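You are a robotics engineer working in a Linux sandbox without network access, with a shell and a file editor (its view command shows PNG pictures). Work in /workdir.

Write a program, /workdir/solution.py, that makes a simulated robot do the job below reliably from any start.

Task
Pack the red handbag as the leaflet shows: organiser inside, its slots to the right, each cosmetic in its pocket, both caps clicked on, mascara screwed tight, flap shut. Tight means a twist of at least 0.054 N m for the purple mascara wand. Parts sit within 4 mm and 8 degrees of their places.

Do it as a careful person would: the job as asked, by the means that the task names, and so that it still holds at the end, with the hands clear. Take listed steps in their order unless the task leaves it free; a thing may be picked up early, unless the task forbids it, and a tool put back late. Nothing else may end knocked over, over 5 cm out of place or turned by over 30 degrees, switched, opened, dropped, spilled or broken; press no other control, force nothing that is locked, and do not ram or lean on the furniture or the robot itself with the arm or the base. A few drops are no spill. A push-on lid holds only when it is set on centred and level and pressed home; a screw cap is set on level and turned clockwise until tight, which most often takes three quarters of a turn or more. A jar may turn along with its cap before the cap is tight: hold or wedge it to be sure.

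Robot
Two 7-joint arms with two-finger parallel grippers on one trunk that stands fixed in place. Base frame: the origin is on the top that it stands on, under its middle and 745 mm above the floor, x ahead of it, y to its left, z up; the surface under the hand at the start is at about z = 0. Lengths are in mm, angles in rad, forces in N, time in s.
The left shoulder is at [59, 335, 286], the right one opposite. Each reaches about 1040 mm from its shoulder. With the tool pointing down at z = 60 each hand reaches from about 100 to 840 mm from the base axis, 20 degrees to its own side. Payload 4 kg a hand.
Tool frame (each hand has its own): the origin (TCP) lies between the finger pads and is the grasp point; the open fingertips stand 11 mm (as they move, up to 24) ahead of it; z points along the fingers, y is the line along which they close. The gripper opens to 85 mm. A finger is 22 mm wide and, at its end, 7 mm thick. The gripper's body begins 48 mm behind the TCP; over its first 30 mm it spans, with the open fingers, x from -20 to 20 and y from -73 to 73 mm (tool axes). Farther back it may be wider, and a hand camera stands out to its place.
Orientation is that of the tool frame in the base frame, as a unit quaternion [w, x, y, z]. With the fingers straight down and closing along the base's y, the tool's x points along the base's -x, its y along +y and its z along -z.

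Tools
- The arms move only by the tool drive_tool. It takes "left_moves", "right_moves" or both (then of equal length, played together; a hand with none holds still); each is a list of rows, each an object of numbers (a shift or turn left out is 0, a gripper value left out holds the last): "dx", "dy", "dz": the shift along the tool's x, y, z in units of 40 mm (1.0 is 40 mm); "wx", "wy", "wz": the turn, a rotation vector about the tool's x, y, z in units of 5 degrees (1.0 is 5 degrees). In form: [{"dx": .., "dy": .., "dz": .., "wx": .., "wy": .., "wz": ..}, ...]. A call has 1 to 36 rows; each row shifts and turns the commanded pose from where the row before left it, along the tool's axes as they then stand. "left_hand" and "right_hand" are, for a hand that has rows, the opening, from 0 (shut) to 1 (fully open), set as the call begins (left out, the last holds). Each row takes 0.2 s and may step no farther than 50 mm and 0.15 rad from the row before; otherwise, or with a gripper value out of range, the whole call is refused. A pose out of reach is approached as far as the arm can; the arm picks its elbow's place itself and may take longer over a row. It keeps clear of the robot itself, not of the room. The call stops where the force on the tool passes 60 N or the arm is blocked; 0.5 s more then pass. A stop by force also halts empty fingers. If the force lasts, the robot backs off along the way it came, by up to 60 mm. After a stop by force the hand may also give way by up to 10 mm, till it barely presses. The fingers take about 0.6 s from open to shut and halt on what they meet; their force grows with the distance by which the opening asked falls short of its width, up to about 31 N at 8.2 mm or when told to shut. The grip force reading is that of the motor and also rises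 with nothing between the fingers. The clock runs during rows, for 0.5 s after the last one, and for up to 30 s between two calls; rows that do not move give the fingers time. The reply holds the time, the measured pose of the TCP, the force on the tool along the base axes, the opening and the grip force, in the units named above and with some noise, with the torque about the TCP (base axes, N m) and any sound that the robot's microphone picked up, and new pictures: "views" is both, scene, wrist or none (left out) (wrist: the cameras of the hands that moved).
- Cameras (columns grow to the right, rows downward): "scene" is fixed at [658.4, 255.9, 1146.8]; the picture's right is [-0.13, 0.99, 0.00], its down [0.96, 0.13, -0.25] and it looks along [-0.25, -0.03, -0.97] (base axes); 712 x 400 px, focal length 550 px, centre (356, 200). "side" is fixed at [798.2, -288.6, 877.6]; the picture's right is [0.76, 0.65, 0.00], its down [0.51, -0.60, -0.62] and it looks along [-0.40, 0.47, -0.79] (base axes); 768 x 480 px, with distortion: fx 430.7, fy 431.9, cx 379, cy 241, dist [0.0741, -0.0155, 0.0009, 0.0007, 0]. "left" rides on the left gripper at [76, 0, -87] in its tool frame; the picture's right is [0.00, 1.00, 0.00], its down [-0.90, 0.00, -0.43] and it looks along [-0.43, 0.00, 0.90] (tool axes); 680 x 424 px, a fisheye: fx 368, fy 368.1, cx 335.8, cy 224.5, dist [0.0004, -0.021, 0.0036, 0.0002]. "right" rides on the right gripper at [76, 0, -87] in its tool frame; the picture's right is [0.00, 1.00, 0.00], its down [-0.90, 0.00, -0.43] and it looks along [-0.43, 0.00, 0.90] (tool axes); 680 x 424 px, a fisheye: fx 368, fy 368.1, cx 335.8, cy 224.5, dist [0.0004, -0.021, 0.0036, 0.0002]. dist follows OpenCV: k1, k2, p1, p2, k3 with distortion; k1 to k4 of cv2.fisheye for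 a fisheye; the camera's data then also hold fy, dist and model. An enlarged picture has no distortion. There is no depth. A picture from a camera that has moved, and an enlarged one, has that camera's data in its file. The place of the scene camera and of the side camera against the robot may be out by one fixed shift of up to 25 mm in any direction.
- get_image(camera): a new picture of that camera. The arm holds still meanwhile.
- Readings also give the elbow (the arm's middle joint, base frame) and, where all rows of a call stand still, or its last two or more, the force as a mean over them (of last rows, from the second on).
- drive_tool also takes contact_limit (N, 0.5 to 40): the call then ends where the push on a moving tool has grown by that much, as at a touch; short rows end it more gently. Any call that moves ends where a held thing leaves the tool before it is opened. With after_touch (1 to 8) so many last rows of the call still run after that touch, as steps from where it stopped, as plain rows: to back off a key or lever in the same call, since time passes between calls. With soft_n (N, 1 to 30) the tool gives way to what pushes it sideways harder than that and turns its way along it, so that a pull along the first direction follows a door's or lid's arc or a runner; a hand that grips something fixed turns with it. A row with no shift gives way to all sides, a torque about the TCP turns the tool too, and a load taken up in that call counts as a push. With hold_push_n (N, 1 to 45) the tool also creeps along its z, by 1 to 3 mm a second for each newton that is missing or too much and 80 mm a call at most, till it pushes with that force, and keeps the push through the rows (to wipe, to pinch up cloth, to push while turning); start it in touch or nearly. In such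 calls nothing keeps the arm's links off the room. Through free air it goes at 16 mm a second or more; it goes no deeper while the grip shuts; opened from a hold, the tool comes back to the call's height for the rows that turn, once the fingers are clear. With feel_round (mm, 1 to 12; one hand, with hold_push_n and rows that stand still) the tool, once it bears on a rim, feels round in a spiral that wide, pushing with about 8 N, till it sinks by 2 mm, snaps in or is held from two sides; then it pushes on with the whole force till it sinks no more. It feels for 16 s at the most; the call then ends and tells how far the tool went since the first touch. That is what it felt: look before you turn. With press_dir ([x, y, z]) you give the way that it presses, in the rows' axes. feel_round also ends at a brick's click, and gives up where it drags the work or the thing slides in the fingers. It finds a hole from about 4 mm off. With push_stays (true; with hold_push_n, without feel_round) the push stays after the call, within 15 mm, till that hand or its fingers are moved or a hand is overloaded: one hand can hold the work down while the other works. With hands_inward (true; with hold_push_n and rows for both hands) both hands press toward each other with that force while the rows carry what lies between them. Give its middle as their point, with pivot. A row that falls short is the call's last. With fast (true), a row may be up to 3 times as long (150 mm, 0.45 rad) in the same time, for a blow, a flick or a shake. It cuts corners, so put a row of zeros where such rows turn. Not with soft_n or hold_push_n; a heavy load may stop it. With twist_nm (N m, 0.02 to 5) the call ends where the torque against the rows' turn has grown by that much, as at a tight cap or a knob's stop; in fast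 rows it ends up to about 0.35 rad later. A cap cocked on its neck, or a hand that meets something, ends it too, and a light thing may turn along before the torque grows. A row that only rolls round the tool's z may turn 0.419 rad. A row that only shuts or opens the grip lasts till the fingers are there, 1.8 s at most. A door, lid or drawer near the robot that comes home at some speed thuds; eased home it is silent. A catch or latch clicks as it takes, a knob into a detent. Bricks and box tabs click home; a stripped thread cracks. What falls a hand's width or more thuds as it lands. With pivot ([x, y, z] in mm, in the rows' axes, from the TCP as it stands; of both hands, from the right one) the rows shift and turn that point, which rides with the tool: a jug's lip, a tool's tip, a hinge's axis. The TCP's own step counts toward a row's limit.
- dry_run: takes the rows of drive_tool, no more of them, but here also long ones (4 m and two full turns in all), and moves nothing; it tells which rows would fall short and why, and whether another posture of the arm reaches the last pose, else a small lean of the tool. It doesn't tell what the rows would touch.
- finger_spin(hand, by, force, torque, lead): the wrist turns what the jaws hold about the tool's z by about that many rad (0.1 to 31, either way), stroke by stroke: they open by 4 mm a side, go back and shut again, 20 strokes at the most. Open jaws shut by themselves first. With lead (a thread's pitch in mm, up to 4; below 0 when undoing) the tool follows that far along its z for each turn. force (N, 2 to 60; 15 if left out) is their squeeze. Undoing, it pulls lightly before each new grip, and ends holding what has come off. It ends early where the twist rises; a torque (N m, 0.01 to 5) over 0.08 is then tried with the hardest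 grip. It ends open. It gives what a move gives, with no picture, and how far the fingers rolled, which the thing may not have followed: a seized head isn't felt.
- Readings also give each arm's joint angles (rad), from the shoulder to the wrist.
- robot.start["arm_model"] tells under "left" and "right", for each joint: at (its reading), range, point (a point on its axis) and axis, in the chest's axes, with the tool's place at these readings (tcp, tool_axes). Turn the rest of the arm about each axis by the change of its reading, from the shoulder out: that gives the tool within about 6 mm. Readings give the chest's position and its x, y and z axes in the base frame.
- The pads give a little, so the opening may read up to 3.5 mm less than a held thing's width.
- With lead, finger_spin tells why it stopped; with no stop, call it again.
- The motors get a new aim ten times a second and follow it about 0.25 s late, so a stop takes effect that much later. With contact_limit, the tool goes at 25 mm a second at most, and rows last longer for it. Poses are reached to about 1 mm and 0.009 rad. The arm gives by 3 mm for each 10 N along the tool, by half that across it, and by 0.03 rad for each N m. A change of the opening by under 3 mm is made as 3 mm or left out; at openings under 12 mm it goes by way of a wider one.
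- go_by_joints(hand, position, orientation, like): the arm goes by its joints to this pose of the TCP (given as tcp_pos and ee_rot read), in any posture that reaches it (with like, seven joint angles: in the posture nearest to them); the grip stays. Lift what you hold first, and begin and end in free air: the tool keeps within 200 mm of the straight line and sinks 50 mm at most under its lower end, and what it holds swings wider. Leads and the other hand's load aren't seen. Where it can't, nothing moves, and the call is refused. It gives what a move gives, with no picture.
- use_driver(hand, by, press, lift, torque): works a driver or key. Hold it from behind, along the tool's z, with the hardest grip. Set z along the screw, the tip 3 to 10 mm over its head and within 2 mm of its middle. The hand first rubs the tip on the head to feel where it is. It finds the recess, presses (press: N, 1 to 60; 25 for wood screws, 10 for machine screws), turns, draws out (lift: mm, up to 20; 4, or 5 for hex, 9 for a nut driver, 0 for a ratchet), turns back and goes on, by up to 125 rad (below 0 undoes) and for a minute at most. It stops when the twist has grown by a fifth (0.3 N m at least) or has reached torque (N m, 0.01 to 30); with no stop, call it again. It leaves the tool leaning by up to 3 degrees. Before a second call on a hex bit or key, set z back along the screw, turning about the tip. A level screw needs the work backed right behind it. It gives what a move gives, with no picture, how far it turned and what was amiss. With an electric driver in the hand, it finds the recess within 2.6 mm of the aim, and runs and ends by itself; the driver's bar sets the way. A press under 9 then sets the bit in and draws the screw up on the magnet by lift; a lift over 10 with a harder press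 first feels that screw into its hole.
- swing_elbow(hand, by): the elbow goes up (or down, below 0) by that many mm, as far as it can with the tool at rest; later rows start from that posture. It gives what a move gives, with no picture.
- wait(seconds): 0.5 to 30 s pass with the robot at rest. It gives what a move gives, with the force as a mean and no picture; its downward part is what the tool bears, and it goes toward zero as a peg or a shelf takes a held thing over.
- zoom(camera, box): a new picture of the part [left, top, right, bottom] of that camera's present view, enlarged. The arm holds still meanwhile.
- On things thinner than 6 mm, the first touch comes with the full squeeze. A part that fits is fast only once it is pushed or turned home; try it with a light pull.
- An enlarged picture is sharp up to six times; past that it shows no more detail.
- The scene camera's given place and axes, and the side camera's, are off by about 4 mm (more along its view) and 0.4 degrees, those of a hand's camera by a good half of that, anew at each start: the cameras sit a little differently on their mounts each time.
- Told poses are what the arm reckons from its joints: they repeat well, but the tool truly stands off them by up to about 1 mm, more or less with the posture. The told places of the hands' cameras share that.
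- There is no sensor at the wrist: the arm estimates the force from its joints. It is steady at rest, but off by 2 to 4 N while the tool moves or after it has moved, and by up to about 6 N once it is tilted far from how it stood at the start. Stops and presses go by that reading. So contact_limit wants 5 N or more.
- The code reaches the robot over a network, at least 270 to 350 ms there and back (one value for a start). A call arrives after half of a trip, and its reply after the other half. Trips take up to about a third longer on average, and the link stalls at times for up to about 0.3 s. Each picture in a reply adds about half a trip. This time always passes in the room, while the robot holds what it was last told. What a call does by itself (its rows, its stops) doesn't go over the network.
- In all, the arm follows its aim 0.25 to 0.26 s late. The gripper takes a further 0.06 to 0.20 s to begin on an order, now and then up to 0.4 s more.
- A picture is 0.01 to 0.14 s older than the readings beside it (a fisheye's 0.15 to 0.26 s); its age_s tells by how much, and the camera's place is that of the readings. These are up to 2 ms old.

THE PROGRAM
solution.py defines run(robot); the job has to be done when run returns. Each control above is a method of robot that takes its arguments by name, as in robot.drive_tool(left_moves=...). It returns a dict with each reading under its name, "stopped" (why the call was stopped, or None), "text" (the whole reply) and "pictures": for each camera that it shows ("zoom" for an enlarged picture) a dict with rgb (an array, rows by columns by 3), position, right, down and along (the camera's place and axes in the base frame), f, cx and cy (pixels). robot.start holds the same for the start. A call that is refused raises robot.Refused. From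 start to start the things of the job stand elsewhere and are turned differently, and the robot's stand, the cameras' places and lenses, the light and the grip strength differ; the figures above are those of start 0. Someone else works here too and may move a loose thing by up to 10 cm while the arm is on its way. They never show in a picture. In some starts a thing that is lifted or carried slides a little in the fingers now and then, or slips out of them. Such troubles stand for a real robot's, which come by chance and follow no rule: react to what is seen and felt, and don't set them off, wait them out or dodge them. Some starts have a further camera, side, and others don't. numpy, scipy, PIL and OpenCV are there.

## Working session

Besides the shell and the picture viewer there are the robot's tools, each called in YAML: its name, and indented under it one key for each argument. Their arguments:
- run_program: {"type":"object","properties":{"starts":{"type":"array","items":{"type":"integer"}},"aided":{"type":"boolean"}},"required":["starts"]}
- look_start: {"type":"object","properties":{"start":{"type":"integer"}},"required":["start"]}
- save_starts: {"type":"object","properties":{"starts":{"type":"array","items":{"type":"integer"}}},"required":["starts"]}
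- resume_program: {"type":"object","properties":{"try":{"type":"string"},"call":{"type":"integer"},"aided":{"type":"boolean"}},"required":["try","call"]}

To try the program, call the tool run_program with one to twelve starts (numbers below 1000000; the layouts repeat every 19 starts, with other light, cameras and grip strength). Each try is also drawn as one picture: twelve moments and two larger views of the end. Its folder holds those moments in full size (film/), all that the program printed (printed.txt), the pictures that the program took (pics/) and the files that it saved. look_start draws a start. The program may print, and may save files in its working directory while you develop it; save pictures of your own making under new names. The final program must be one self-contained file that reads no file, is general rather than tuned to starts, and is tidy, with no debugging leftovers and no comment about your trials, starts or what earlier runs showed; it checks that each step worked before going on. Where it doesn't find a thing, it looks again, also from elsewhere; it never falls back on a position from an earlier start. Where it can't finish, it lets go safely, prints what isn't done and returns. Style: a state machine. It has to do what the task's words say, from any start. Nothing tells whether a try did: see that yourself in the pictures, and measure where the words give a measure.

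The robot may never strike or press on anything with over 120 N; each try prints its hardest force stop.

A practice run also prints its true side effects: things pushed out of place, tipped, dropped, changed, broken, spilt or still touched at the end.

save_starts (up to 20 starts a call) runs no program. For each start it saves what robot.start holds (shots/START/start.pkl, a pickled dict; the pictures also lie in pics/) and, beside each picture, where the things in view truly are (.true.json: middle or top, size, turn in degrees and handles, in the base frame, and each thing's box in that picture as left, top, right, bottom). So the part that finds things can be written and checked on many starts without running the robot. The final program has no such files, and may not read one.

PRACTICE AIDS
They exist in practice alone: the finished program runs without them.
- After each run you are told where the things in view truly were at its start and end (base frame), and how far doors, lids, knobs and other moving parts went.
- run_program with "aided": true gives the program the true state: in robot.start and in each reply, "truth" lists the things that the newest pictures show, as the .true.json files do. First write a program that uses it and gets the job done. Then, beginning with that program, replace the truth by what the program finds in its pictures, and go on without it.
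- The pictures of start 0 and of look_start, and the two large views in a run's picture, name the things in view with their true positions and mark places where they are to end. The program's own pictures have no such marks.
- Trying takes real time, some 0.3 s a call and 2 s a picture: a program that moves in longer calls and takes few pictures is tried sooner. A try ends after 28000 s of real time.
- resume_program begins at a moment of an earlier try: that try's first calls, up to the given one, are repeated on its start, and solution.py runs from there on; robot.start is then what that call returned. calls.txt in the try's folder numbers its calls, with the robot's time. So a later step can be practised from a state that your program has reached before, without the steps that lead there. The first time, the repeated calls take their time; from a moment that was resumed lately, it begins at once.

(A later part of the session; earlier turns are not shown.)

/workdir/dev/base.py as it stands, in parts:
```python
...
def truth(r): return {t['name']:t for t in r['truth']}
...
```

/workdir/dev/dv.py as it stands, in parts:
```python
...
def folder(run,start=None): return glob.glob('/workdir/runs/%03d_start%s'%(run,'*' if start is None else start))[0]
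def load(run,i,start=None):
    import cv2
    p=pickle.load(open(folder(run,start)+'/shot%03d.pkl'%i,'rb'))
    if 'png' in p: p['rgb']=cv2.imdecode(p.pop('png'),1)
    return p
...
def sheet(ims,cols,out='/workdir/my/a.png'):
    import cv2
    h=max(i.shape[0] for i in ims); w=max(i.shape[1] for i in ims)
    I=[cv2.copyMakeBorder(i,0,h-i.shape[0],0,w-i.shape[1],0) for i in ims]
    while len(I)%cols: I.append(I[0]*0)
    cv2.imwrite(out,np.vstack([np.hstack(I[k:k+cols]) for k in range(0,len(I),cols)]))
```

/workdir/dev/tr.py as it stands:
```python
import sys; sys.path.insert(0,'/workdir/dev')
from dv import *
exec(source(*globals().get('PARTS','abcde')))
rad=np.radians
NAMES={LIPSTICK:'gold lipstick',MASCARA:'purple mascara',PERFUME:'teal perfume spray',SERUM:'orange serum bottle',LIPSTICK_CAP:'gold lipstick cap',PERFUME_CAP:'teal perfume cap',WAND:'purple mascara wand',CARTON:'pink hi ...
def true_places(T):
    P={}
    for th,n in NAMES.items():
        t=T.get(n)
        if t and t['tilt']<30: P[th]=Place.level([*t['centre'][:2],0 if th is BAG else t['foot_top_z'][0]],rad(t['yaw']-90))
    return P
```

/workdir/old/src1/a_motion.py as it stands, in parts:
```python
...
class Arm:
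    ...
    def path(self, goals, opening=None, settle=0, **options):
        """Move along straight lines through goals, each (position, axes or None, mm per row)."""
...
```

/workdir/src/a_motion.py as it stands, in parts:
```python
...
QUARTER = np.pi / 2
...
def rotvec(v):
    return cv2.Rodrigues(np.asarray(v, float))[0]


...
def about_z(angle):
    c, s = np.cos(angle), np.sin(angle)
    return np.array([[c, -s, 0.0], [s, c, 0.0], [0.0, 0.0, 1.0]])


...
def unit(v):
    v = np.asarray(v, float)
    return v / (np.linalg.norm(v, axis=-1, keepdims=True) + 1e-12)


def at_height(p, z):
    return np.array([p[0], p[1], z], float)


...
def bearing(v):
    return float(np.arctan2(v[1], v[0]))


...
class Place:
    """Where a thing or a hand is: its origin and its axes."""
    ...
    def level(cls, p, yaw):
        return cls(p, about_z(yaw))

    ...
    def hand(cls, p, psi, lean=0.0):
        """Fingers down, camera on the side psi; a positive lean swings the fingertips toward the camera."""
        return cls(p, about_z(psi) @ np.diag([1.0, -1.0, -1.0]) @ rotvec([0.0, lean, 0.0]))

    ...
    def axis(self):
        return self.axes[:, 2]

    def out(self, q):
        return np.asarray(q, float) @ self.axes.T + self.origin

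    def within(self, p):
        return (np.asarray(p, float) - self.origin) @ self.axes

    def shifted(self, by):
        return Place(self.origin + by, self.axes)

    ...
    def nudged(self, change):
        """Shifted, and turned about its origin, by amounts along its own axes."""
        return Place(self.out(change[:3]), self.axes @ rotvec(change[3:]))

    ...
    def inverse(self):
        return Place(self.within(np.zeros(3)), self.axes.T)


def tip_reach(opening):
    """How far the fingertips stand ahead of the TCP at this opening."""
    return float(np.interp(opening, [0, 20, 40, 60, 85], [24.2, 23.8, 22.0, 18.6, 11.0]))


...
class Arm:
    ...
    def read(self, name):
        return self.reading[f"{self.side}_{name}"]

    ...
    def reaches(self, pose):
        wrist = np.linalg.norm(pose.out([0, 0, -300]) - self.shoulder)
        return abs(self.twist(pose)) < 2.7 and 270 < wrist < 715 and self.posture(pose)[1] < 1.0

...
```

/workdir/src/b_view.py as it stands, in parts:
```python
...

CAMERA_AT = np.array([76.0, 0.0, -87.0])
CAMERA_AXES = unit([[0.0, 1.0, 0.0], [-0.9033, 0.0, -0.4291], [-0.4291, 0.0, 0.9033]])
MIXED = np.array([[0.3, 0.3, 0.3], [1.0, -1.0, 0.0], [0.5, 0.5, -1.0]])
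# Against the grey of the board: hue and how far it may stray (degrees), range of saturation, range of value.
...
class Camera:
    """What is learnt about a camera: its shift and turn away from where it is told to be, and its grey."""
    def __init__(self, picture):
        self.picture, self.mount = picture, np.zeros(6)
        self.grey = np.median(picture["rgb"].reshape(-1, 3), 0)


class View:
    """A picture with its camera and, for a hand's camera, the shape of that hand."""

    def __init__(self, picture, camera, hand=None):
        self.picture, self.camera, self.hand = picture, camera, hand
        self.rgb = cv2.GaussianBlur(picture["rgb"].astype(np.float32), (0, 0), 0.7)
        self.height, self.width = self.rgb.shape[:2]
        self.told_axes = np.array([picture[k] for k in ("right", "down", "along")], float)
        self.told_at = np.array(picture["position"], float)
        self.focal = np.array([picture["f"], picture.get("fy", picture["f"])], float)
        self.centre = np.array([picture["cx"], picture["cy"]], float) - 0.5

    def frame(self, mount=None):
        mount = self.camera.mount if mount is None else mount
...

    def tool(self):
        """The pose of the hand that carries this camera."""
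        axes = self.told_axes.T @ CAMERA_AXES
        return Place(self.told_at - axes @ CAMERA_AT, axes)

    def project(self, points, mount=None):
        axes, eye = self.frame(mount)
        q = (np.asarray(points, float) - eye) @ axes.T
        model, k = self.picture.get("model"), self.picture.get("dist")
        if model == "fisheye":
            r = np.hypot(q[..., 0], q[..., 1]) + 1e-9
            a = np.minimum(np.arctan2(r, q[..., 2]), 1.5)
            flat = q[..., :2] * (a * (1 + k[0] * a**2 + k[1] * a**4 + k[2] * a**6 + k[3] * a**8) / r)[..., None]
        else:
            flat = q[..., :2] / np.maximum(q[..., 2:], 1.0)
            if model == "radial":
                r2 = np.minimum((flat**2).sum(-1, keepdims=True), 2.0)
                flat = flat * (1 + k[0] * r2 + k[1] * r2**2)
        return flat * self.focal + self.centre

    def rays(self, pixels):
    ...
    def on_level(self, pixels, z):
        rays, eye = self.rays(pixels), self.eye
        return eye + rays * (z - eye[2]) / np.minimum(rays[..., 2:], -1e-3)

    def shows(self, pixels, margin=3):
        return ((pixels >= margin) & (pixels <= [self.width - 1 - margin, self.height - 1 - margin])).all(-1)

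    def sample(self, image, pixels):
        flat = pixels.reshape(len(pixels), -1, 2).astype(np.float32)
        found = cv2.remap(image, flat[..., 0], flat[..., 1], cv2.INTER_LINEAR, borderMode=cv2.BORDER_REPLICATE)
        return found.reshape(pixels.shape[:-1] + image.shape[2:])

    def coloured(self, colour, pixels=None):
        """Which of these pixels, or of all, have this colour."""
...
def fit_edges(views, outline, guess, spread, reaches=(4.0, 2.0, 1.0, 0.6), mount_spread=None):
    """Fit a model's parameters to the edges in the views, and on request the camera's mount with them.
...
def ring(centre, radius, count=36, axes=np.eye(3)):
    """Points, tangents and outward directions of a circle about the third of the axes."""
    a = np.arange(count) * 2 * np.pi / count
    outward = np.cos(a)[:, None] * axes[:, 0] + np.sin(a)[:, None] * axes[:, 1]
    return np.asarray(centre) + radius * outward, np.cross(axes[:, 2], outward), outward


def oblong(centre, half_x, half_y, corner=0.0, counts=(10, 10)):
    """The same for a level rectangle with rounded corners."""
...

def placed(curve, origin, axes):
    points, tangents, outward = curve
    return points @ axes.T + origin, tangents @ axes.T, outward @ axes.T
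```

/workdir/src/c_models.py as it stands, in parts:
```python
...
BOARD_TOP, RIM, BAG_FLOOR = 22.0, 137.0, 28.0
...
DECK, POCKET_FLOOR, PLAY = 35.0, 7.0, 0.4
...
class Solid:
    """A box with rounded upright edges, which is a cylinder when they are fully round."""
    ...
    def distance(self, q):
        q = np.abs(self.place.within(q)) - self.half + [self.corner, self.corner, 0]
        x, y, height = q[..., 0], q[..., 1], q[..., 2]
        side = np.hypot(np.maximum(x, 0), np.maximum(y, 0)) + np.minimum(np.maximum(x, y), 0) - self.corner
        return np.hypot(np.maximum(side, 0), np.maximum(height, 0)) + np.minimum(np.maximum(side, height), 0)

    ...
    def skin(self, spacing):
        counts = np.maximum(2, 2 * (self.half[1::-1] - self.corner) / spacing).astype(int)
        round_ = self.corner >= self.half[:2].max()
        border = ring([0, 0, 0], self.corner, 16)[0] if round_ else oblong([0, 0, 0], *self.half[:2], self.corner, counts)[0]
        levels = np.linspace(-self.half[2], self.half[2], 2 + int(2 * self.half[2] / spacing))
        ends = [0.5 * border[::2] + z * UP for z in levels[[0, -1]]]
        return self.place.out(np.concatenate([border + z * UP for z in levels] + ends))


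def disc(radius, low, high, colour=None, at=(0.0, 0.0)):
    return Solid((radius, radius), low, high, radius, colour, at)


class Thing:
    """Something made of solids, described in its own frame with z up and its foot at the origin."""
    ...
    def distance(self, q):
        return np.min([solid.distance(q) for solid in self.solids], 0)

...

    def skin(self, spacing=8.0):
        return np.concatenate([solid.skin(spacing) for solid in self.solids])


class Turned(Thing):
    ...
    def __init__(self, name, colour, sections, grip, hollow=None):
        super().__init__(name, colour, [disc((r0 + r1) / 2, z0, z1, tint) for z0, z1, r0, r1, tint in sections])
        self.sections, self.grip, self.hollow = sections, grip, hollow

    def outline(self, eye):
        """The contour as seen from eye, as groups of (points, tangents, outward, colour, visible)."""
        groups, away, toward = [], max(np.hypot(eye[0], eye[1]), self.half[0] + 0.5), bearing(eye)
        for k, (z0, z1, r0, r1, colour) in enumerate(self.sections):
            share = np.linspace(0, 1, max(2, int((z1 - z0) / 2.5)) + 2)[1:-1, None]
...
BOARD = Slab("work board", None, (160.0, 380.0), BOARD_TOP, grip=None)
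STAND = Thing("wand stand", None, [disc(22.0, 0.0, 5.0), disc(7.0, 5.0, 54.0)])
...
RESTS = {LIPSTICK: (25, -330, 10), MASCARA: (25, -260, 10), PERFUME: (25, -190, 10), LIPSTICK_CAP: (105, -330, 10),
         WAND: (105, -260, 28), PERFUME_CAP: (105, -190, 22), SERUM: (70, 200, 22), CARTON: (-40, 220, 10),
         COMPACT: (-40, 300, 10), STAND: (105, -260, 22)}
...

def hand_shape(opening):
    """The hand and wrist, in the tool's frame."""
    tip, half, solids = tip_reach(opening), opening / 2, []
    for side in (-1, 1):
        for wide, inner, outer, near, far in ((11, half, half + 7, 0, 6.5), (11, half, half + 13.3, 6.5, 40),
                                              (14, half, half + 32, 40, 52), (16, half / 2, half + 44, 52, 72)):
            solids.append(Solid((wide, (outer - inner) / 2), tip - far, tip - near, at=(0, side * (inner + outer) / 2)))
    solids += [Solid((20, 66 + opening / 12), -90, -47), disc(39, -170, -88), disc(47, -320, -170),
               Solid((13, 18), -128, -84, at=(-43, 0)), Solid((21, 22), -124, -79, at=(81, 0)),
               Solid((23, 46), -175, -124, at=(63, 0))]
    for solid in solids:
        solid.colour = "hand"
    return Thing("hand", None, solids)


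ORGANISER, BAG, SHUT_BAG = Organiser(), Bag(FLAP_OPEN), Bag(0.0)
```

```bash
cd /workdir && cat runs/010_start17/printed.txt | cut -c1-210 | head -120
```

```text
 #1 go_by r 0  [330.4, -399.9, 399.9] F [0.2, 0.7, -1.2] M [0.13, 0.02, 0.02] op 85.3 0.2   t 6.9
 #2 go_by l 0  [330.3, 289.8, 329.6] F [0.3, 0.6, 0.7] M [0.18, 0.14, -0.22] op 85.3 0.0   t 15.4
 #3 drive l 9  [199.8, 30.3, 229.8] F [0.5, 1.3, -0.8] M [0.04, -0.02, 0.03] op 85.3 0.1   t 18.0
 #4 shot 0 left
 #5 drive l 15  [236.9, 69.4, 229.5] F [-0.6, 0.6, 0.2] M [0.18, 0.01, 0.08] op 85.3 0.1   t 22.3
 #6 shot 1 left
 #7 drive l 15  [279.1, 39.8, 230.1] F [-2.5, 1.1, -0.3] M [-0.02, -0.35, 0.11] op 85.3 0.1   t 26.7
 #8 shot 2 left
org [239.36  30.97  22.  ] -0.011022751402354723 0.951073985680191 [np.float64(-0.5390777509898748), np.float64(-0.54846353050658), np.float64(-2.4106419250834117), np.float64(0.0016239111432463508), np.float64
 #9 drive l 25 {'left_hand': 0.35294117647058826} [239.3, 31.3, 190.6] F [0.8, 0.3, -0.7] M [0.15, 0.03, 0.06] op 29.6 0.1   t 33.1
 #10 shot 3 left
org [239.08  30.84  22.  ] -0.011275121224304411 0.9638157894736842
 #11 drive l 6  [238.7, 31.5, 118.1] F [0.0, -0.2, 1.0] M [0.22, -0.11, 0.2] op 29.6 0.1   t 35.6
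 #12 drive l 1 {'left_hand': 0.0} [238.8, 31.4, 118.2] F [-0.5, 0.0, 0.7] M [0.21, -0.12, 0.14] op 8.0 22.1   t 37.1
 #13 drive l 18  [348.0, 287.0, 261.1] F [-0.4, -0.5, -0.2] M [0.17, -0.15, 0.22] op 8.0 22.6   t 41.5
 #14 shot 4 left
held [ 0.21  0.54 -0.25] [0.14 0.29 0.09] 0.9668874172185431
bag [348. 287.   0.] -0.017453292519943295 0.0
 #15 drive l 5  [348.4, 286.9, 140.0] F [-0.9, 0.9, -1.6] M [0.1, -0.24, 0.19] op 8.0 22.1   t 44.0
 #16 drive l 9 {'contact_limit': 6} [349.0, 286.7, 124.4] F [-0.6, 0.0, 0.7] M [0.23, -0.02, 0.19] op 8.0 21.7 stopped in row 6 (left hand): the force on the tool changed by as much as was asked; the commanded 
28.400000000000006
 #17 drive l 1 {'left_hand': 0.35294117647058826} [348.9, 286.7, 124.4] F [-0.3, -0.1, 0.0] M [0.23, -0.08, 0.18] op 30.4 0.1   t 47.3
 #18 drive l 6  [347.4, 286.8, 230.0] F [-0.7, 0.6, -1.4] M [0.18, -0.06, -0.02] op 30.4 0.1   t 49.3
 #19 shot 5 left
TRUE {'name': 'beige organiser', 'centre': [351.0, 287.0, 78.0], 'size': [232.0, 66.0, 100.0], 'yaw': 89.0, 'tilt': 0, 'foot_top_z': [28.0, 128.0]}
 #20 shot 6 left
org [349.3  286.9   28.15] -0.015659602434151213 0.9046052631578947
 #21 drive l 10 {'left_hand': 0.43529411764705883} [360.6, 97.7, 149.5] F [-0.4, 0.2, 0.1] M [0.11, -0.08, 0.03] op 37.2 0.1   t 53.2
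 #22 shot 7 left
perfume [360.47  97.29  10.  ] 0.6146788990825688
 #23 drive l 6  [360.2, 97.9, 77.1] F [-0.3, -0.1, 1.4] M [0.23, -0.17, -0.01] op 37.2 0.1   t 55.8
 #24 drive l 1 {'left_hand': 0.0} [360.3, 97.8, 77.4] F [-0.2, -0.3, 1.7] M [0.24, -0.15, -0.01] op 22.9 22.1   t 57.3
 #25 drive l 25  [348.3, 256.5, 156.2] F [-0.7, 0.0, -0.1] M [0.07, -0.08, 0.14] op 22.9 21.4   t 63.1
 #26 shot 8 left
held [ 0.23  0.21 -0.31] [-0.39 -0.53 -0.  ] 0.7349397590361446
org [349.72 287.16  28.14] -0.015586103878901367 0.056451612903225805
shift [  0.23  -0.64 -25.23]
 #27 drive l 4  [349.0, 255.2, 134.6] F [-1.0, 0.3, 0.7] M [0.14, -0.16, 0.19] op 22.9 21.7   t 65.3
 #28 drive l 6 {'contact_limit': 6} [348.9, 255.2, 116.6] F [-0.3, -0.2, -0.1] M [0.14, -0.22, 0.3] op 22.9 21.2   t 67.3
 #29 drive l 1 {'left_hand': 0.32941176470588235} [349.1, 255.2, 116.6] F [-0.5, -0.5, 0.0] M [0.29, -0.23, 0.2] op 27.5 0.0   t 69.1
 #30 drive l 4  [348.8, 255.6, 200.8] F [-0.2, 0.9, -1.4] M [0.03, -0.08, 0.03] op 27.5 0.1   t 70.7
 #31 shot 9 left
TRUE {'name': 'teal perfume spray', 'centre': [350.0, 255.0, 75.0], 'size': [23.0, 23.0, 80.0], 'yaw': 179.0, 'tilt': 0, 'foot_top_z': [35.0, 115.0]}
TRUE {'name': 'beige organiser', 'centre': [351.0, 287.0, 78.0], 'size': [232.0, 66.0, 100.0], 'yaw': 89.0, 'tilt': 0, 'foot_top_z': [28.0, 128.0]}
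 #32 drive l 30 {'left_hand': 0.35294117647058826} [359.9, 27.2, 149.9] F [0.2, 0.0, 0.8] M [0.31, -0.01, 0.05] op 30.9 0.0   t 78.1
 #33 shot 10 left
mascara [359.12  28.06  10.  ] 0.6
 #34 drive l 6  [359.4, 28.6, 79.7] F [0.6, 0.8, -0.5] M [0.15, -0.02, 0.16] op 30.9 0.0   t 80.7
 #35 drive l 1 {'left_hand': 0.0} [359.5, 28.5, 79.9] F [0.6, 0.8, -0.2] M [0.15, -0.01, 0.17] op 15.1 21.7   t 82.1
 #36 drive l 36  [348.2, 223.6, 158.1] F [1.4, 0.3, -0.8] M [0.21, 0.21, 0.25] op 15.1 22.0   t 90.1
 #37 shot 11 left
held [-0.35  0.01  0.  ] [-0.03  0.06 -0.  ] 0.4897959183673469
org [350.08 287.18  28.14] -0.015763746102760063 0.2391304347826087
shift [  1.18  -0.44 -25.27]
 #38 drive l 4  [349.8, 222.5, 136.8] F [-1.5, -0.8, 1.2] M [0.33, -0.23, 0.12] op 15.1 22.1   t 92.3
 #39 drive l 7 {'contact_limit': 6} [349.7, 223.0, 115.8] F [1.4, -0.5, 0.8] M [0.28, 0.22, 0.08] op 15.1 22.0   t 94.5
 #40 drive l 1 {'left_hand': 0.24705882352941178} [350.0, 222.6, 116.3] F [0.8, -0.1, 0.5] M [0.13, 0.14, 0.1] op 20.4 0.0   t 96.3
 #41 drive l 4  [349.4, 223.1, 199.9] F [-0.2, 1.3, -1.3] M [-0.17, -0.03, 0.18] op 20.4 0.0   t 97.9
 #42 shot 12 left
TRUE {'name': 'purple mascara', 'centre': [350.0, 224.0, 66.0], 'size': [16.0, 16.0, 62.0], 'yaw': -91.0, 'tilt': 0, 'foot_top_z': [35.0, 97.0]}
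TRUE {'name': 'beige organiser', 'centre': [351.0, 287.0, 78.0], 'size': [232.0, 66.0, 100.0], 'yaw': 89.0, 'tilt': 0, 'foot_top_z': [28.0, 128.0]}
 #43 drive l 30 {'left_hand': 0.3270588235294118} [359.6, -42.6, 149.9] F [-0.5, -0.9, 0.2] M [0.4, -0.07, 0.22] op 27.5 0.0   t 105.2
 #44 shot 13 left
lipstick [358.23 -41.92  10.  ] 0.65625
 #45 drive l 6  [358.8, -42.5, 76.4] F [-0.1, 0.2, -0.7] M [0.19, -0.03, 0.06] op 27.5 0.1   t 107.8
 #46 drive l 1 {'left_hand': 0.0} [358.8, -42.5, 76.6] F [-0.3, 0.2, -0.5] M [0.19, -0.03, 0.06] op 13.7 21.9   t 109.2
 #47 drive l 36  [348.5, 191.0, 154.8] F [-0.2, 0.4, 0.6] M [0.13, 0.02, -0.1] op 13.7 21.0   t 117.2
 #48 shot 14 left
held [-0.52  0.52 -0.23] [ 0.11  0.22 -0.  ] 0.8103448275862069
org [349.88 287.93  28.32] -0.015763314782630624 0.45569620253164556
shift [  0.22   0.84 -24.63]
 #49 drive l 4  [348.5, 191.5, 134.3] F [-1.5, 0.5, 1.1] M [0.13, -0.28, 0.02] op 13.7 22.1   t 119.4
 #50 drive l 6 {'contact_limit': 6} [348.7, 191.6, 116.1] F [0.3, -0.3, 0.0] M [0.19, 0.11, 0.16] op 13.7 21.7   t 121.5
 #51 drive l 1 {'left_hand': 0.2211764705882353} [349.0, 191.4, 116.4] F [0.3, -0.3, 0.1] M [0.2, 0.11, 0.15] op 18.5 0.0   t 123.2
 #52 drive l 4  [348.7, 191.8, 200.7] F [0.7, 0.1, -1.5] M [0.12, 0.07, -0.01] op 18.5 0.1   t 124.8
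 #53 shot 15 left
TRUE {'name': 'gold lipstick', 'centre': [349.0, 191.0, 71.0], 'size': [19.0, 19.0, 71.0], 'yaw': -91.0, 'tilt': 0, 'foot_top_z': [35.0, 106.0]}
TRUE {'name': 'beige organiser', 'centre': [351.0, 287.0, 78.0], 'size': [232.0, 66.0, 100.0], 'yaw': 89.0, 'tilt': 0, 'foot_top_z': [28.0, 128.0]}
```

```bash
cd /workdir && for r in 002_start16 004_start12 007_start12 008_start12 009_start4; do echo $r $(ls runs/$r/pics | grep png | tr '\n' ' '); done; grep -v '^ #' runs/021_start17/printed.txt | cut -c1-200 | head -30; python3 - <<'E'
import cv2,glob,sys
sys.path.insert(0,'/workdir/dev')
from dv import *
F=sorted(glob.glob('/workdir/runs/00[89]*/pics/*.png'))
print(len(F))
ims=[cv2.resize(cv2.imread(f),None,fx=.45,fy=.45) for f in F[:20]]
sheet(ims,5)
E
```

```text
002_start16 000_left.png 000_right.png 000_scene.png 000_side.png 001_zoom.png 002_zoom.png 003_zoom.png 004_zoom.png 005_zoom.png
004_start12 000_left.png 000_right.png 000_scene.png 000_side.png 003_zoom.png 007_zoom.png 010_zoom.png 015_zoom.png 018_zoom.png 023_zoom.png 026_zoom.png 028_zoom.png 036_zoom.png 038_zoom.png 040_zoom.png 043_zoom.png 045_zoom.png
007_start12 000_left.png 000_right.png 000_scene.png 000_side.png 029_zoom.png 031_zoom.png 034_zoom.png 037_zoom.png 039_zoom.png 041_zoom.png 043_zoom.png 046_zoom.png 048_zoom.png
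008_start12 000_left.png 000_right.png 000_scene.png 000_side.png 006_zoom.png 008_zoom.png 011_zoom.png 014_zoom.png 016_zoom.png 019_zoom.png 021_zoom.png 024_zoom.png 026_zoom.png 029_zoom.png 031_zoom.png 034_zoom.png 038_zoom.png
009_start4 000_left.png 000_right.png 000_scene.png 000_side.png 006_zoom.png 009_zoom.png 011_zoom.png 015_zoom.png
org [351.86 286.92  28.01] -0.014694723760293885 0.5978260869565217
blusher compact [301.39 588.42  10.  ] -0.012390794372059527 0.35526315789473684
held [ 0.26  0.41 -0.15] [-0.19  0.12 -0.03] 0.3888888888888889
org [351.97 286.22  28.02] -0.014934487457632862 0.25892857142857145
shift [ -0.54  -0.41 -20.09]
TRUE {'name': 'black blusher compact', 'centre': [356.0, 386.0, 65.0], 'size': [12.0, 44.0, 60.0], 'yaw': 89.0, 'tilt': 0, 'foot_top_z': [35.0, 95.0]}
TRUE {'name': 'beige organiser', 'centre': [353.0, 286.0, 78.0], 'size': [232.0, 66.0, 100.0], 'yaw': 89.0, 'tilt': 0, 'foot_top_z': [28.0, 128.0]}
highlighter carton [298.67 507.48  10.  ] -0.01150559893908919 0.8181818181818182
held [ 0.07 -0.37 -0.15] [-0.17  0.16 -0.21] 0.6617647058823529
org [351.74 285.67  28.02] -0.014718441388096198 0.38095238095238093
shift [ -0.79  -1.37 -19.88]
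TRUE {'name': 'pink highlighter carton', 'centre': [355.0, 355.0, 71.0], 'size': [16.0, 46.0, 72.0], 'yaw': 89.0, 'tilt': 0, 'foot_top_z': [35.0, 107.0]}
TRUE {'name': 'beige organiser', 'centre': [354.0, 286.0, 78.0], 'size': [232.0, 66.0, 100.0], 'yaw': 89.0, 'tilt': 0, 'foot_top_z': [28.0, 128.0]}
serum [409.74 485.98  22.  ] -0.017453292519943295 0.6454545454545455
held [-0.13  0.05  0.27] [ 0.   -0.11 -0.  ] 0.7222222222222222
org [352.84 286.38  28.01] -0.014809405003889444 0.12807881773399016
shift [  0.77  -1.04 -19.99]
TRUE {'name': 'orange serum bottle', 'centre': [355.0, 319.0, 82.0], 'size': [28.0, 28.0, 93.0], 'yaw': 90.0, 'tilt': 0, 'foot_top_z': [35.0, 128.0]}
TRUE {'name': 'beige organiser', 'centre': [354.0, 286.0, 78.0], 'size': [232.0, 66.0, 100.0], 'yaw': 89.0, 'tilt': 0, 'foot_top_z': [28.0, 128.0]}
{'name': 'red handbag flap', 'centre': [240.0, 289.0, 163.0], 'handles': [[211.0, 289.0, 216.0]], 'moves': 'turns', 'axis': [-0.02, -1.0, 0.0], 'pivot': [304.0, 288.0, 140.0], 'now': 172.0, 'shut_open
25
```

View /workdir/my/a.png

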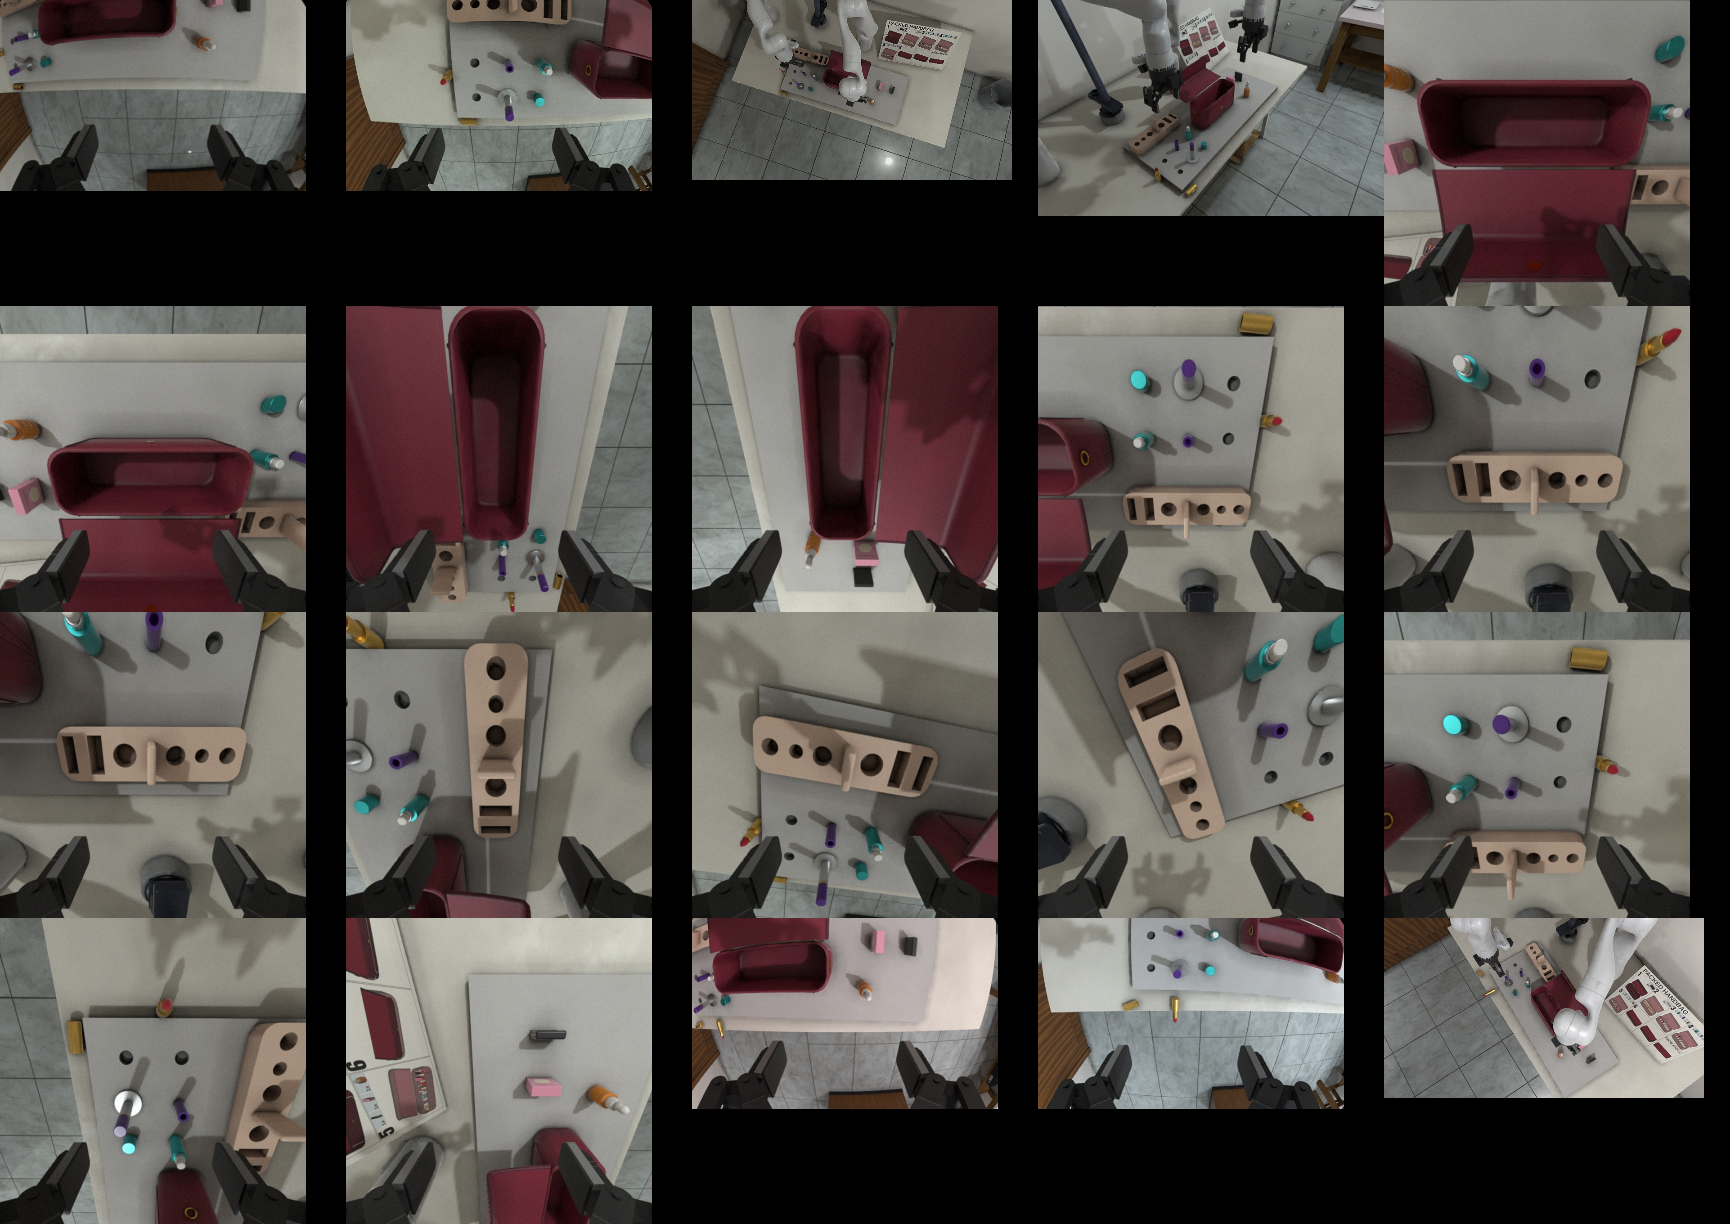

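```bash
cd /workdir && python3 - <<'E'
import re
p='src/b_view.py'; s=open(p).read()
s=s.replace('''CAMERA_AT = np.array([76.0, 0.0, -87.0])
CAMERA_AXES = unit([[0.0, 1.0, 0.0], [-0.9033, 0.0, -0.4291], [-0.4291, 0.0, 0.9033]])
''','')
s=s.replace('''    """A picture with its camera and, for a hand's camera, the shape of that hand."""

    def __init__(self, picture, camera, hand=None):
        self.picture, self.camera, self.hand = picture, camera, hand
''','''    """A picture with its camera and with what stood in front of that, as pairs of a thing and its place."""

    def __init__(self, picture, camera, screens=()):
        self.picture, self.camera, self.screens = picture, camera, list(screens)
''')
a=s.index('    def tool(self):'); b=s.index('    def project(')
s=s[:a]+s[b:]
s=s[:s.index('\n\ndef placed(')]
open(p,'w').write(s)

p='src/c_models.py'; s=open(p).read()
s=s.replace('''        border = ring([0, 0, 0], self.corner, 16)[0] if round_ else oblong([0, 0, 0], *self.half[:2], self.corner, counts)[0]
''','''        border = (ring([0, 0, 0], self.corner, max(12, int(5 * self.corner / spacing))) if round_
                  else oblong([0, 0, 0], *self.half[:2], self.corner, counts))[0]
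''')
s=s.replace('''    def skin(self, spacing=8.0):
        return np.concatenate([solid.skin(spacing) for solid in self.solids])
''','''    @cached_property
    def skin(self):
        return np.concatenate([solid.skin(float(np.clip(solid.half.min() / 2, 4, 12))) for solid in self.solids])
''')
a=s.index('def hand_shape(opening):'); b=s.index('ORGANISER, BAG, SHUT_BAG')
s=s[:a]+'''@lru_cache(maxsize=None)
def hand_shape(opening, with_wrist=True):
    """The fingers, and the gripper's body, camera and wrist behind them, in the tool's frame."""
    tip, half, solids = tip_reach(opening), opening / 2, []
    for side in (-1, 1):
        for wide, inner, outer, near, far in ((11, half, half + 7, 0, 6.5), (11, half, half + 13.3, 6.5, 40),
                                              (14, half, half + 32, 40, 52), (16, half / 2, half + 44, 52, 72)):
            solids.append(Solid((wide, (outer - inner) / 2), tip - far, tip - near, colour="hand",
                                at=(0, side * (inner + outer) / 2)))
    if with_wrist:
        solids += [Solid((20, 66 + opening / 12), -90, -47), disc(39, -170, -88), disc(47, -360, -170),
                   Solid((13, 18), -128, -84, at=(-43, 0)), Solid((21, 22), -124, -79, at=(81, 0)),
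                   Solid((23, 46), -175, -124, at=(63, 0))]
    return Thing("hand", None, solids)


'''+s[b:]
s=s.replace('''        self.sections, self.grip, self.hollow = sections, grip, hollow
''','''        self.sections, self.grip, self.hollow = sections, grip, hollow

    def width(self, start, end):
        """The greatest diameter between these heights."""
        return 2 * max(min(r0, r1) for z0, z1, r0, r1, _ in self.sections if z0 < end and z1 > start)
''')
open(p,'w').write(s)

p='src/a_motion.py'; s=open(p).read()
s=s.replace('import cv2\n','from enum import Enum, auto\nfrom functools import cached_property, lru_cache\n\nimport cv2\n',1)
s=s.replace('270 < wrist < 715','270 < wrist < 730')
open(p,'w').write(s)
E
cat > src/d_world.py <<'E'
# ---------------------------------------------------------------- what is known of the table

FLAT, ON_SIDE = rotvec([QUARTER, 0, 0]), rotvec([0, QUARTER, 0])


def upright(place):
    return place.axis[2] > 0.9


def lying(place):
    return abs(place.axis[2]) < 0.5


def postures(thing):
    """The axes that the thing can have when it rests on a level top."""
    turns = [about_z(angle) for angle in np.radians(np.arange(0, 360, 20))]
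    if isinstance(thing, Turned):
        return [np.eye(3)] + [turn @ FLAT for turn in turns]
    if isinstance(thing, Slab):
        return [turn @ tilt for tilt in (np.eye(3), FLAT, ON_SIDE) for turn in turns[:9]]
    return turns


class Patch:
    """The part of a view round a point, as a grid of rays, against which places of a thing are tried."""

    def __init__(self, world, view, thing, centre, radius):
        self.thing, self.eye = thing, view.eye
        sight = unit(centre - self.eye)
        across = unit(np.cross(sight, view.told_axes[1]))
        steps = np.linspace(-radius, radius, int(np.clip(radius, 44, 64)))
        points = centre + (steps[:, None, None] * across + steps[None, :, None] * np.cross(sight, across)).reshape(-1, 3)
        pixels = view.project(points)
        self.rays, self.cell = unit(points - self.eye), (steps[1] - steps[0]) ** 2
        self.colours = sorted({solid.colour for solid in thing.solids} & {thing.colour, "red"})
        self.depth, theirs = world.depth(view, self.rays, [thing])
        shown = view.shows(pixels, 1) & (sight @ view.told_axes[2] > 0.3)
        self.depth[~shown] = 0.0
        self.seen = np.array([view.coloured(colour, pixels) & shown for colour in self.colours])
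        self.unexplained = self.seen & np.array([(theirs != colour) & (theirs != "hand") for colour in self.colours])
        self.blobs = cv2.connectedComponents(self.unexplained.any(0).reshape(len(steps), -1).astype(np.uint8))[1].ravel()

    def compare(self, place):
        """The rays that should show the thing's colours if it were there, and those that do in the blobs that it meets."""
        entries = self.thing.entries(place.within(self.eye), self.rays @ place.axes)
        front = entries.min(0) < self.depth
        tints = np.array([str(solid.colour) for solid in self.thing.solids])[entries.argmin(0)]
        met = np.isin(self.blobs, self.blobs[front]) if self.blobs[front].any() else True
        return np.array([front & (tints == colour) for colour in self.colours]), self.seen & front | self.unexplained & met

    def overlap(self, place):
        """The areas, in square mm, where picture and model agree and where either has the colours."""
        expected, seen = self.compare(place)
        return np.array([(expected & seen).sum(), (expected | seen).sum() * expected.any()]) * self.cell

    def aligned(self, place, limit):
        """The place, shifted on the level by at most limit so that its colour is centred on what is seen."""
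        expected, seen = (rays[self.colours.index(self.thing.colour)] for rays in self.compare(place))
        if not expected.any() or not seen.any():
            return place
        here, there = self.rays[expected].mean(0), self.rays[seen].mean(0)
        shift = (place.out(self.thing.middle)[2] - self.eye[2]) * (there / there[2] - here / here[2])
        return place.shifted(shift * min(1.0, limit / (np.linalg.norm(shift) + 1e-9)))


class World:
    """The places of the things that have been found."""

    def __init__(self, shoulders):
        posts = [disc(55.0, 0.0, 70.0), disc(35.0, 0.0, 900.0)] + [disc(52.0, 0.0, s[2] + 50, at=s[:2]) for s in shoulders]
        self.places = {Thing("robot", None, posts): Place(np.zeros(3))}

    def others(self, without):
        return [(thing, place) for thing, place in self.places.items() if thing not in without]

    def inside_board(self, p):
        """How far the point lies within the board's edge."""
        return float((BOARD.half - np.abs(self.places[BOARD].within(p)[:2])).min()) if BOARD in self.places else -np.inf

    def in_bag(self, p):
        return BAG in self.places and BAG.inside.distance(at_height(self.places[BAG].within(p), RIM)) < 0

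    def supports(self, thing, p, slack):
        """The heights of the tops that the thing may rest on within slack of this point."""
        if isinstance(thing, Bag):
            return [0.0]
        inside = self.inside_board(p)
        heights = [BOARD_TOP] * int(inside > -slack) + [0.0] * int(inside < slack)
        if self.in_bag(p):
            lined = thing is not ORGANISER and ORGANISER in self.places and self.in_bag(self.places[ORGANISER].origin)
            heights.append(BAG_FLOOR + DECK * lined)
        return heights

    @staticmethod
    def resting(thing, axes, p, height):
        """The place of the thing with these axes, on a top of this height, with its middle over p."""
        low = 0.0 if isinstance(thing, Bag) else (thing.corners @ axes.T)[:, 2].min()
        return Place(at_height(p - axes @ thing.middle, height - low), axes)

    def clearance(self, points, without=(), enough=30.0):
        """The least distance of the points from the table and the things on it, if that is less than enough."""
        least = min(enough, points[:, 2].min())
        for thing, place in self.others(without):
            q = place.within(points)
            near = (np.abs(q - thing.middle) < np.abs(thing.corners - thing.middle).max(0) + max(least, 0.0)).all(1)
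            if near.any():
                least = min(least, thing.distance(q[near]).min())
        return float(least)

    def depth(self, view, rays, without=()):
        """How far along each ray the nearest thing is, and its colour."""
        eye, nearest, colours = view.eye, np.full(len(rays), np.inf), np.full(len(rays), None)
        for thing, place in self.others(without) + view.screens:
            line = place.out(thing.middle) - eye
            near = np.flatnonzero(line @ line - (rays @ line) ** 2 < thing.radius**2)
            if len(near):
                entries = thing.entries(place.within(eye), rays[near] @ place.axes)
                closer = entries.min(0) < nearest[near]
                nearest[near[closer]] = entries.min(0)[closer]
                colours[near[closer]] = np.array([solid.colour for solid in thing.solids], object)[entries.argmin(0)[closer]]
        return nearest, colours

    def visible(self, view, points, without=()):
        lines = points - view.eye
        return self.depth(view, unit(lines), without)[0] > np.linalg.norm(lines, axis=1) - 1.5

    def balance(self, view):
        """Learn the camera's grey from the board, once that is in view."""
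        if BOARD in self.places and not view.camera.balanced:
            points = self.places[BOARD].out(np.mgrid[-150:151:10, -370:371:10, BOARD_TOP:BOARD_TOP + 1].reshape(3, -1).T)
            pixels = view.project(points)
            keep = view.shows(pixels) & self.visible(view, points)
            if keep.sum() > 100:
                view.camera.grey = np.median(view.sample(view.rgb, pixels[keep, None])[:, 0], 0)
                view.camera.balanced = True

    def outline(self, thing, place, view, hide):
        """The thing's contour in the base frame; with hide, less what it or anything else hides."""
        groups, eye = [], place.within(view.eye)
        for points, tangents, outward, colour, visible in thing.outline(eye):
            if hide and visible.any():
                beside = points + 0.8 * outward
                own = thing.entries(eye, unit(beside - eye)).min(0) > np.linalg.norm(beside - eye, axis=1) - 1.5
                visible = visible & own & self.visible(view, place.out(beside), [thing])
            groups.append((place.out(points), tangents @ place.axes.T, outward @ place.axes.T, colour, visible))
        return groups

    def fit(self, views, thing, guess, spread, reaches=(4.0, 2.0, 1.0, 0.6), mount_spread=None):
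        """Refine a place by the edges; spread is how far it may shift along and turn about three axes.

        Those are the base's, turned to the thing's heading; gives the place and the share of its outline that was found.
        """
        free = np.flatnonzero(spread)
        frame = Place.level(guess.out(thing.middle), bearing(guess.axis) if lying(guess) else guess.yaw)
        inner = frame.inverse() @ guess

        def moved(values):
            change = np.zeros(6)
            change[free] = values
            return frame.nudged(change) @ inner

        values, share = fit_edges(views, lambda v, view, hide: self.outline(thing, moved(v), view, hide),
                                  np.zeros(len(free)), np.array(spread, float)[free], reaches, mount_spread)
        return moved(values), share

    def refit(self, views, thing, guess, reaches=(4.0, 2.0, 1.0, 0.6), mount_spread=None):
        """The same for a thing that rests on a level top."""
        turn = 0.0 if isinstance(thing, Turned) and not lying(guess) else reaches[0] / thing.radius
        return self.fit(views, thing, guess, [reaches[0], reaches[0], 0, 0, 0, turn], reaches, mount_spread)

    def patches(self, views, thing, place, margin=22.0):
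        return [Patch(self, view, thing, place.out(thing.middle), thing.radius + margin) for view in views]

    @staticmethod
    def agreement(patches, place, slack=3.0):
        """How well the colours bear this place out, from 0 to 1; each view may be off by slack."""
        shared, either = sum(patch.overlap(patch.aligned(place, slack)) for patch in patches)
        return shared / max(either, 1.0) * min(1.0, shared / 120.0)

    def borne_out(self, views, thing, place, slack=3.0):
        return self.agreement(self.patches(views, thing, place), place, slack)

    def blobs(self, view, thing):
        """The points, at the height of the thing's middle, of patches of its colour that nothing known explains."""
        mask = cv2.morphologyEx(view.coloured(thing.colour).astype(np.uint8), cv2.MORPH_CLOSE, np.ones((3, 3)))
        count, labels, stats, _ = cv2.connectedComponentsWithStats(mask)
        found = []
        for k in np.flatnonzero(stats[1:, 4] >= 12) + 1:
            pixels = np.argwhere(labels == k)[::1 + stats[k, 4] // 400, ::-1].astype(float)
            theirs = self.depth(view, view.rays(pixels), [thing])[1]
            new = (theirs != thing.colour) & (theirs != "hand") & ((theirs != "red") | (thing.colour not in ("pink", "black")))
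            if new.mean() > 0.3:
                point = view.on_level(pixels[new].mean(0), thing.middle[2])
                area = stats[k, 4] * new.mean() * (np.linalg.norm(point - view.eye) / view.focal[0]) ** 2
                if 0.04 < area / thing.radius**2 < 8.0 and 50 < np.linalg.norm(point[:2]) < 950 and point[0] > -50:
                    found.append((area, point))
        return [point for _, point in sorted(found, key=lambda blob: -blob[0])[:4]]

    def candidates(self, view, thing, point):
        """The likeliest places of the thing for the blob at this point."""
        patch, trials = Patch(self, view, thing, point, thing.radius + 30.0), []

        def trial(axes, p, height):
            place = self.resting(thing, axes, p, height)
            for _ in range(2):
                place = patch.aligned(place, 60.0)
            return self.agreement([patch], place, 0.0), height, place

        for height in self.supports(thing, point, 40.0):
            found = sorted((trial(axes, point, height) for axes in postures(thing)), key=lambda t: -t[0] - 0.2 * upright(t[2]))
            trials += [entry for entry in found[:3] if entry[0] > 0.25]
        for best in trials:
            for angle in (0.12, 0.06, 0.03) * (lying(best[2]) or not isinstance(thing, Turned)):
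                _, height, place = best
                turned = [trial(about_z(a) @ place.axes, place.out(thing.middle), height) for a in (-angle, angle)]
                best = max([best] + turned, key=lambda t: t[0])
            if best[1] in self.supports(thing, best[2].out(thing.middle), 4.0):
                yield best[2]

    def search(self, views, thing):
        """The place that best explains a patch of the thing's colour in all the views, and how well it does."""
        best = (None, 0.0)
        for view in views:
            for point in self.blobs(view, thing):
                for place in self.candidates(view, thing, point):
                    place, share = self.refit([view], thing, place, (4.0 + thing.radius / 30, 2.5, 1.2))
                    score = 0.75 * self.borne_out(views, thing, place) + 0.25 * share
                    best = max(best, (place, score), key=lambda entry: entry[1])
        return best
E
python3 - <<'E'
p='/workdir/src/b_view.py'; s=open(p).read()
s=s.replace('''self.grey = np.median(picture["rgb"].reshape(-1, 3), 0)''','''self.grey, self.balanced = np.median(picture["rgb"].reshape(-1, 3), 0), False''')
open(p,'w').write(s)
E
cat >> dev/tr.py <<'E'
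def tool_of(p):
    r=p['reading']; c=p['cam']; w,x,y,z=r[c+'_ee_rot']
    return Place(r[c+'_tcp_pos'],Rotation.from_quat([x,y,z,w]).as_matrix())
def view_of(p,cam): return View(p,cam,[(hand_shape(round(p['reading'][p['cam']+'_opening']),False),tool_of(p))])
def show(th,pl): return 'None' if pl is None else '%s %s %s'%(th.name,pl.out(th.middle).round(1),('LY %.0f'%np.degrees(bearing(pl.axis)) if lying(pl) else round(np.degrees(pl.yaw),1)))
E
cat > /tmp/s1.py <<'E'
PARTS='abcd'
exec(open('/workdir/dev/tr.py').read())
import time
for s in map(int,sys.argv[1:]):
    T=pickle.load(open(folder(26,s)+'/truth.pkl','rb'))
    pics=[load(26,i,s) for i in range(4) if os.path.exists(folder(26,s)+'/shot%03d.pkl'%i)]
    cams={}; V=[]
    for p in pics:
        cams.setdefault(p['cam'],Camera(p)); V.append(view_of(p,cams[p['cam']]))
    W=World([np.array([59,335,286.]),np.array([59,-335,286.])]); t0=time.time()
    bag,sc=W.search(V[:1],BAG); print('==',s,show(BAG,bag),'%.2f'%sc,bag.origin,T['red handbag']['centre'],T['red handbag']['yaw']-90,'%.1fs'%(time.time()-t0))
    W.places[BAG]=bag; W.places[BOARD]=bag@Place([-10,0,0]); b,sh=W.refit(V[:2],BOARD,W.places[BOARD],(8,4,2,1)); print('   board',b.origin,np.degrees(b.yaw),sh); W.places[BOARD]=b
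    for v in V: W.balance(v)
    for th,r in RESTS.items(): W.places[th]=b@Place(r)
    W.places[ORGANISER],sc=W.search(V[:2],ORGANISER); print('  ',show(ORGANISER,W.places[ORGANISER]),'%.2f'%sc,T['beige organiser']['centre'],'%.1fs'%(time.time()-t0))
    miss=[]; out=''
    for th in RESTS:
        if th is STAND: continue
        a=W.borne_out(V[:2],th,W.places[th]); out+=' %s %.2f'%(th.name[:4]+th.name[-1],a)
        if a<0.45: miss.append(th)
    print('  ',out)
    for th in miss: del W.places[th]
    for th in miss:
        for n in (2,3,4)[:len(V)-1]:
            t0=time.time(); pl,sc=W.search(V[:n],th); t=T[NAMES[th]]
            print('     ',n,show(th,pl),'%.2f'%sc,'| true',t['centre'],t['tilt'],'%.1fs'%(time.time()-t0))
E
python3 /tmp/s1.py 19 21 22 23 24 25 26 28 29 30 31 32
```

```text
== 19 handbag [308.6 295.2 120.6] 0.0 0.92 [358.62 295.25   0.  ] [355.0, 292.0, 80.0] 0.0 0.4s
   board [347.51 295.5    0.  ] 0.17675255702701742 0.6226993865030674
   organiser [253.6  37.9  72. ] -0.3 0.90 [251.0, 34.0, 72.0] 1.0s
    lipsk 0.73 masca 0.82 perfe 0.00 lipsp 0.00 mascd 0.82 perfp 0.92 serum 0.71 highn 0.71 blust 0.70Traceback (most recent call last):
  File "/tmp/s1.py", line 25, in <module>
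    t0=time.time(); pl,sc=W.search(V[:n],th); t=T[NAMES[th]]
                          ~~~~~~~~^^^^^^^^^^
  File "<string>", line 865, in search
  File "<string>", line 853, in candidates
TypeError: can't multiply sequence by non-int of type 'numpy.bool'
```

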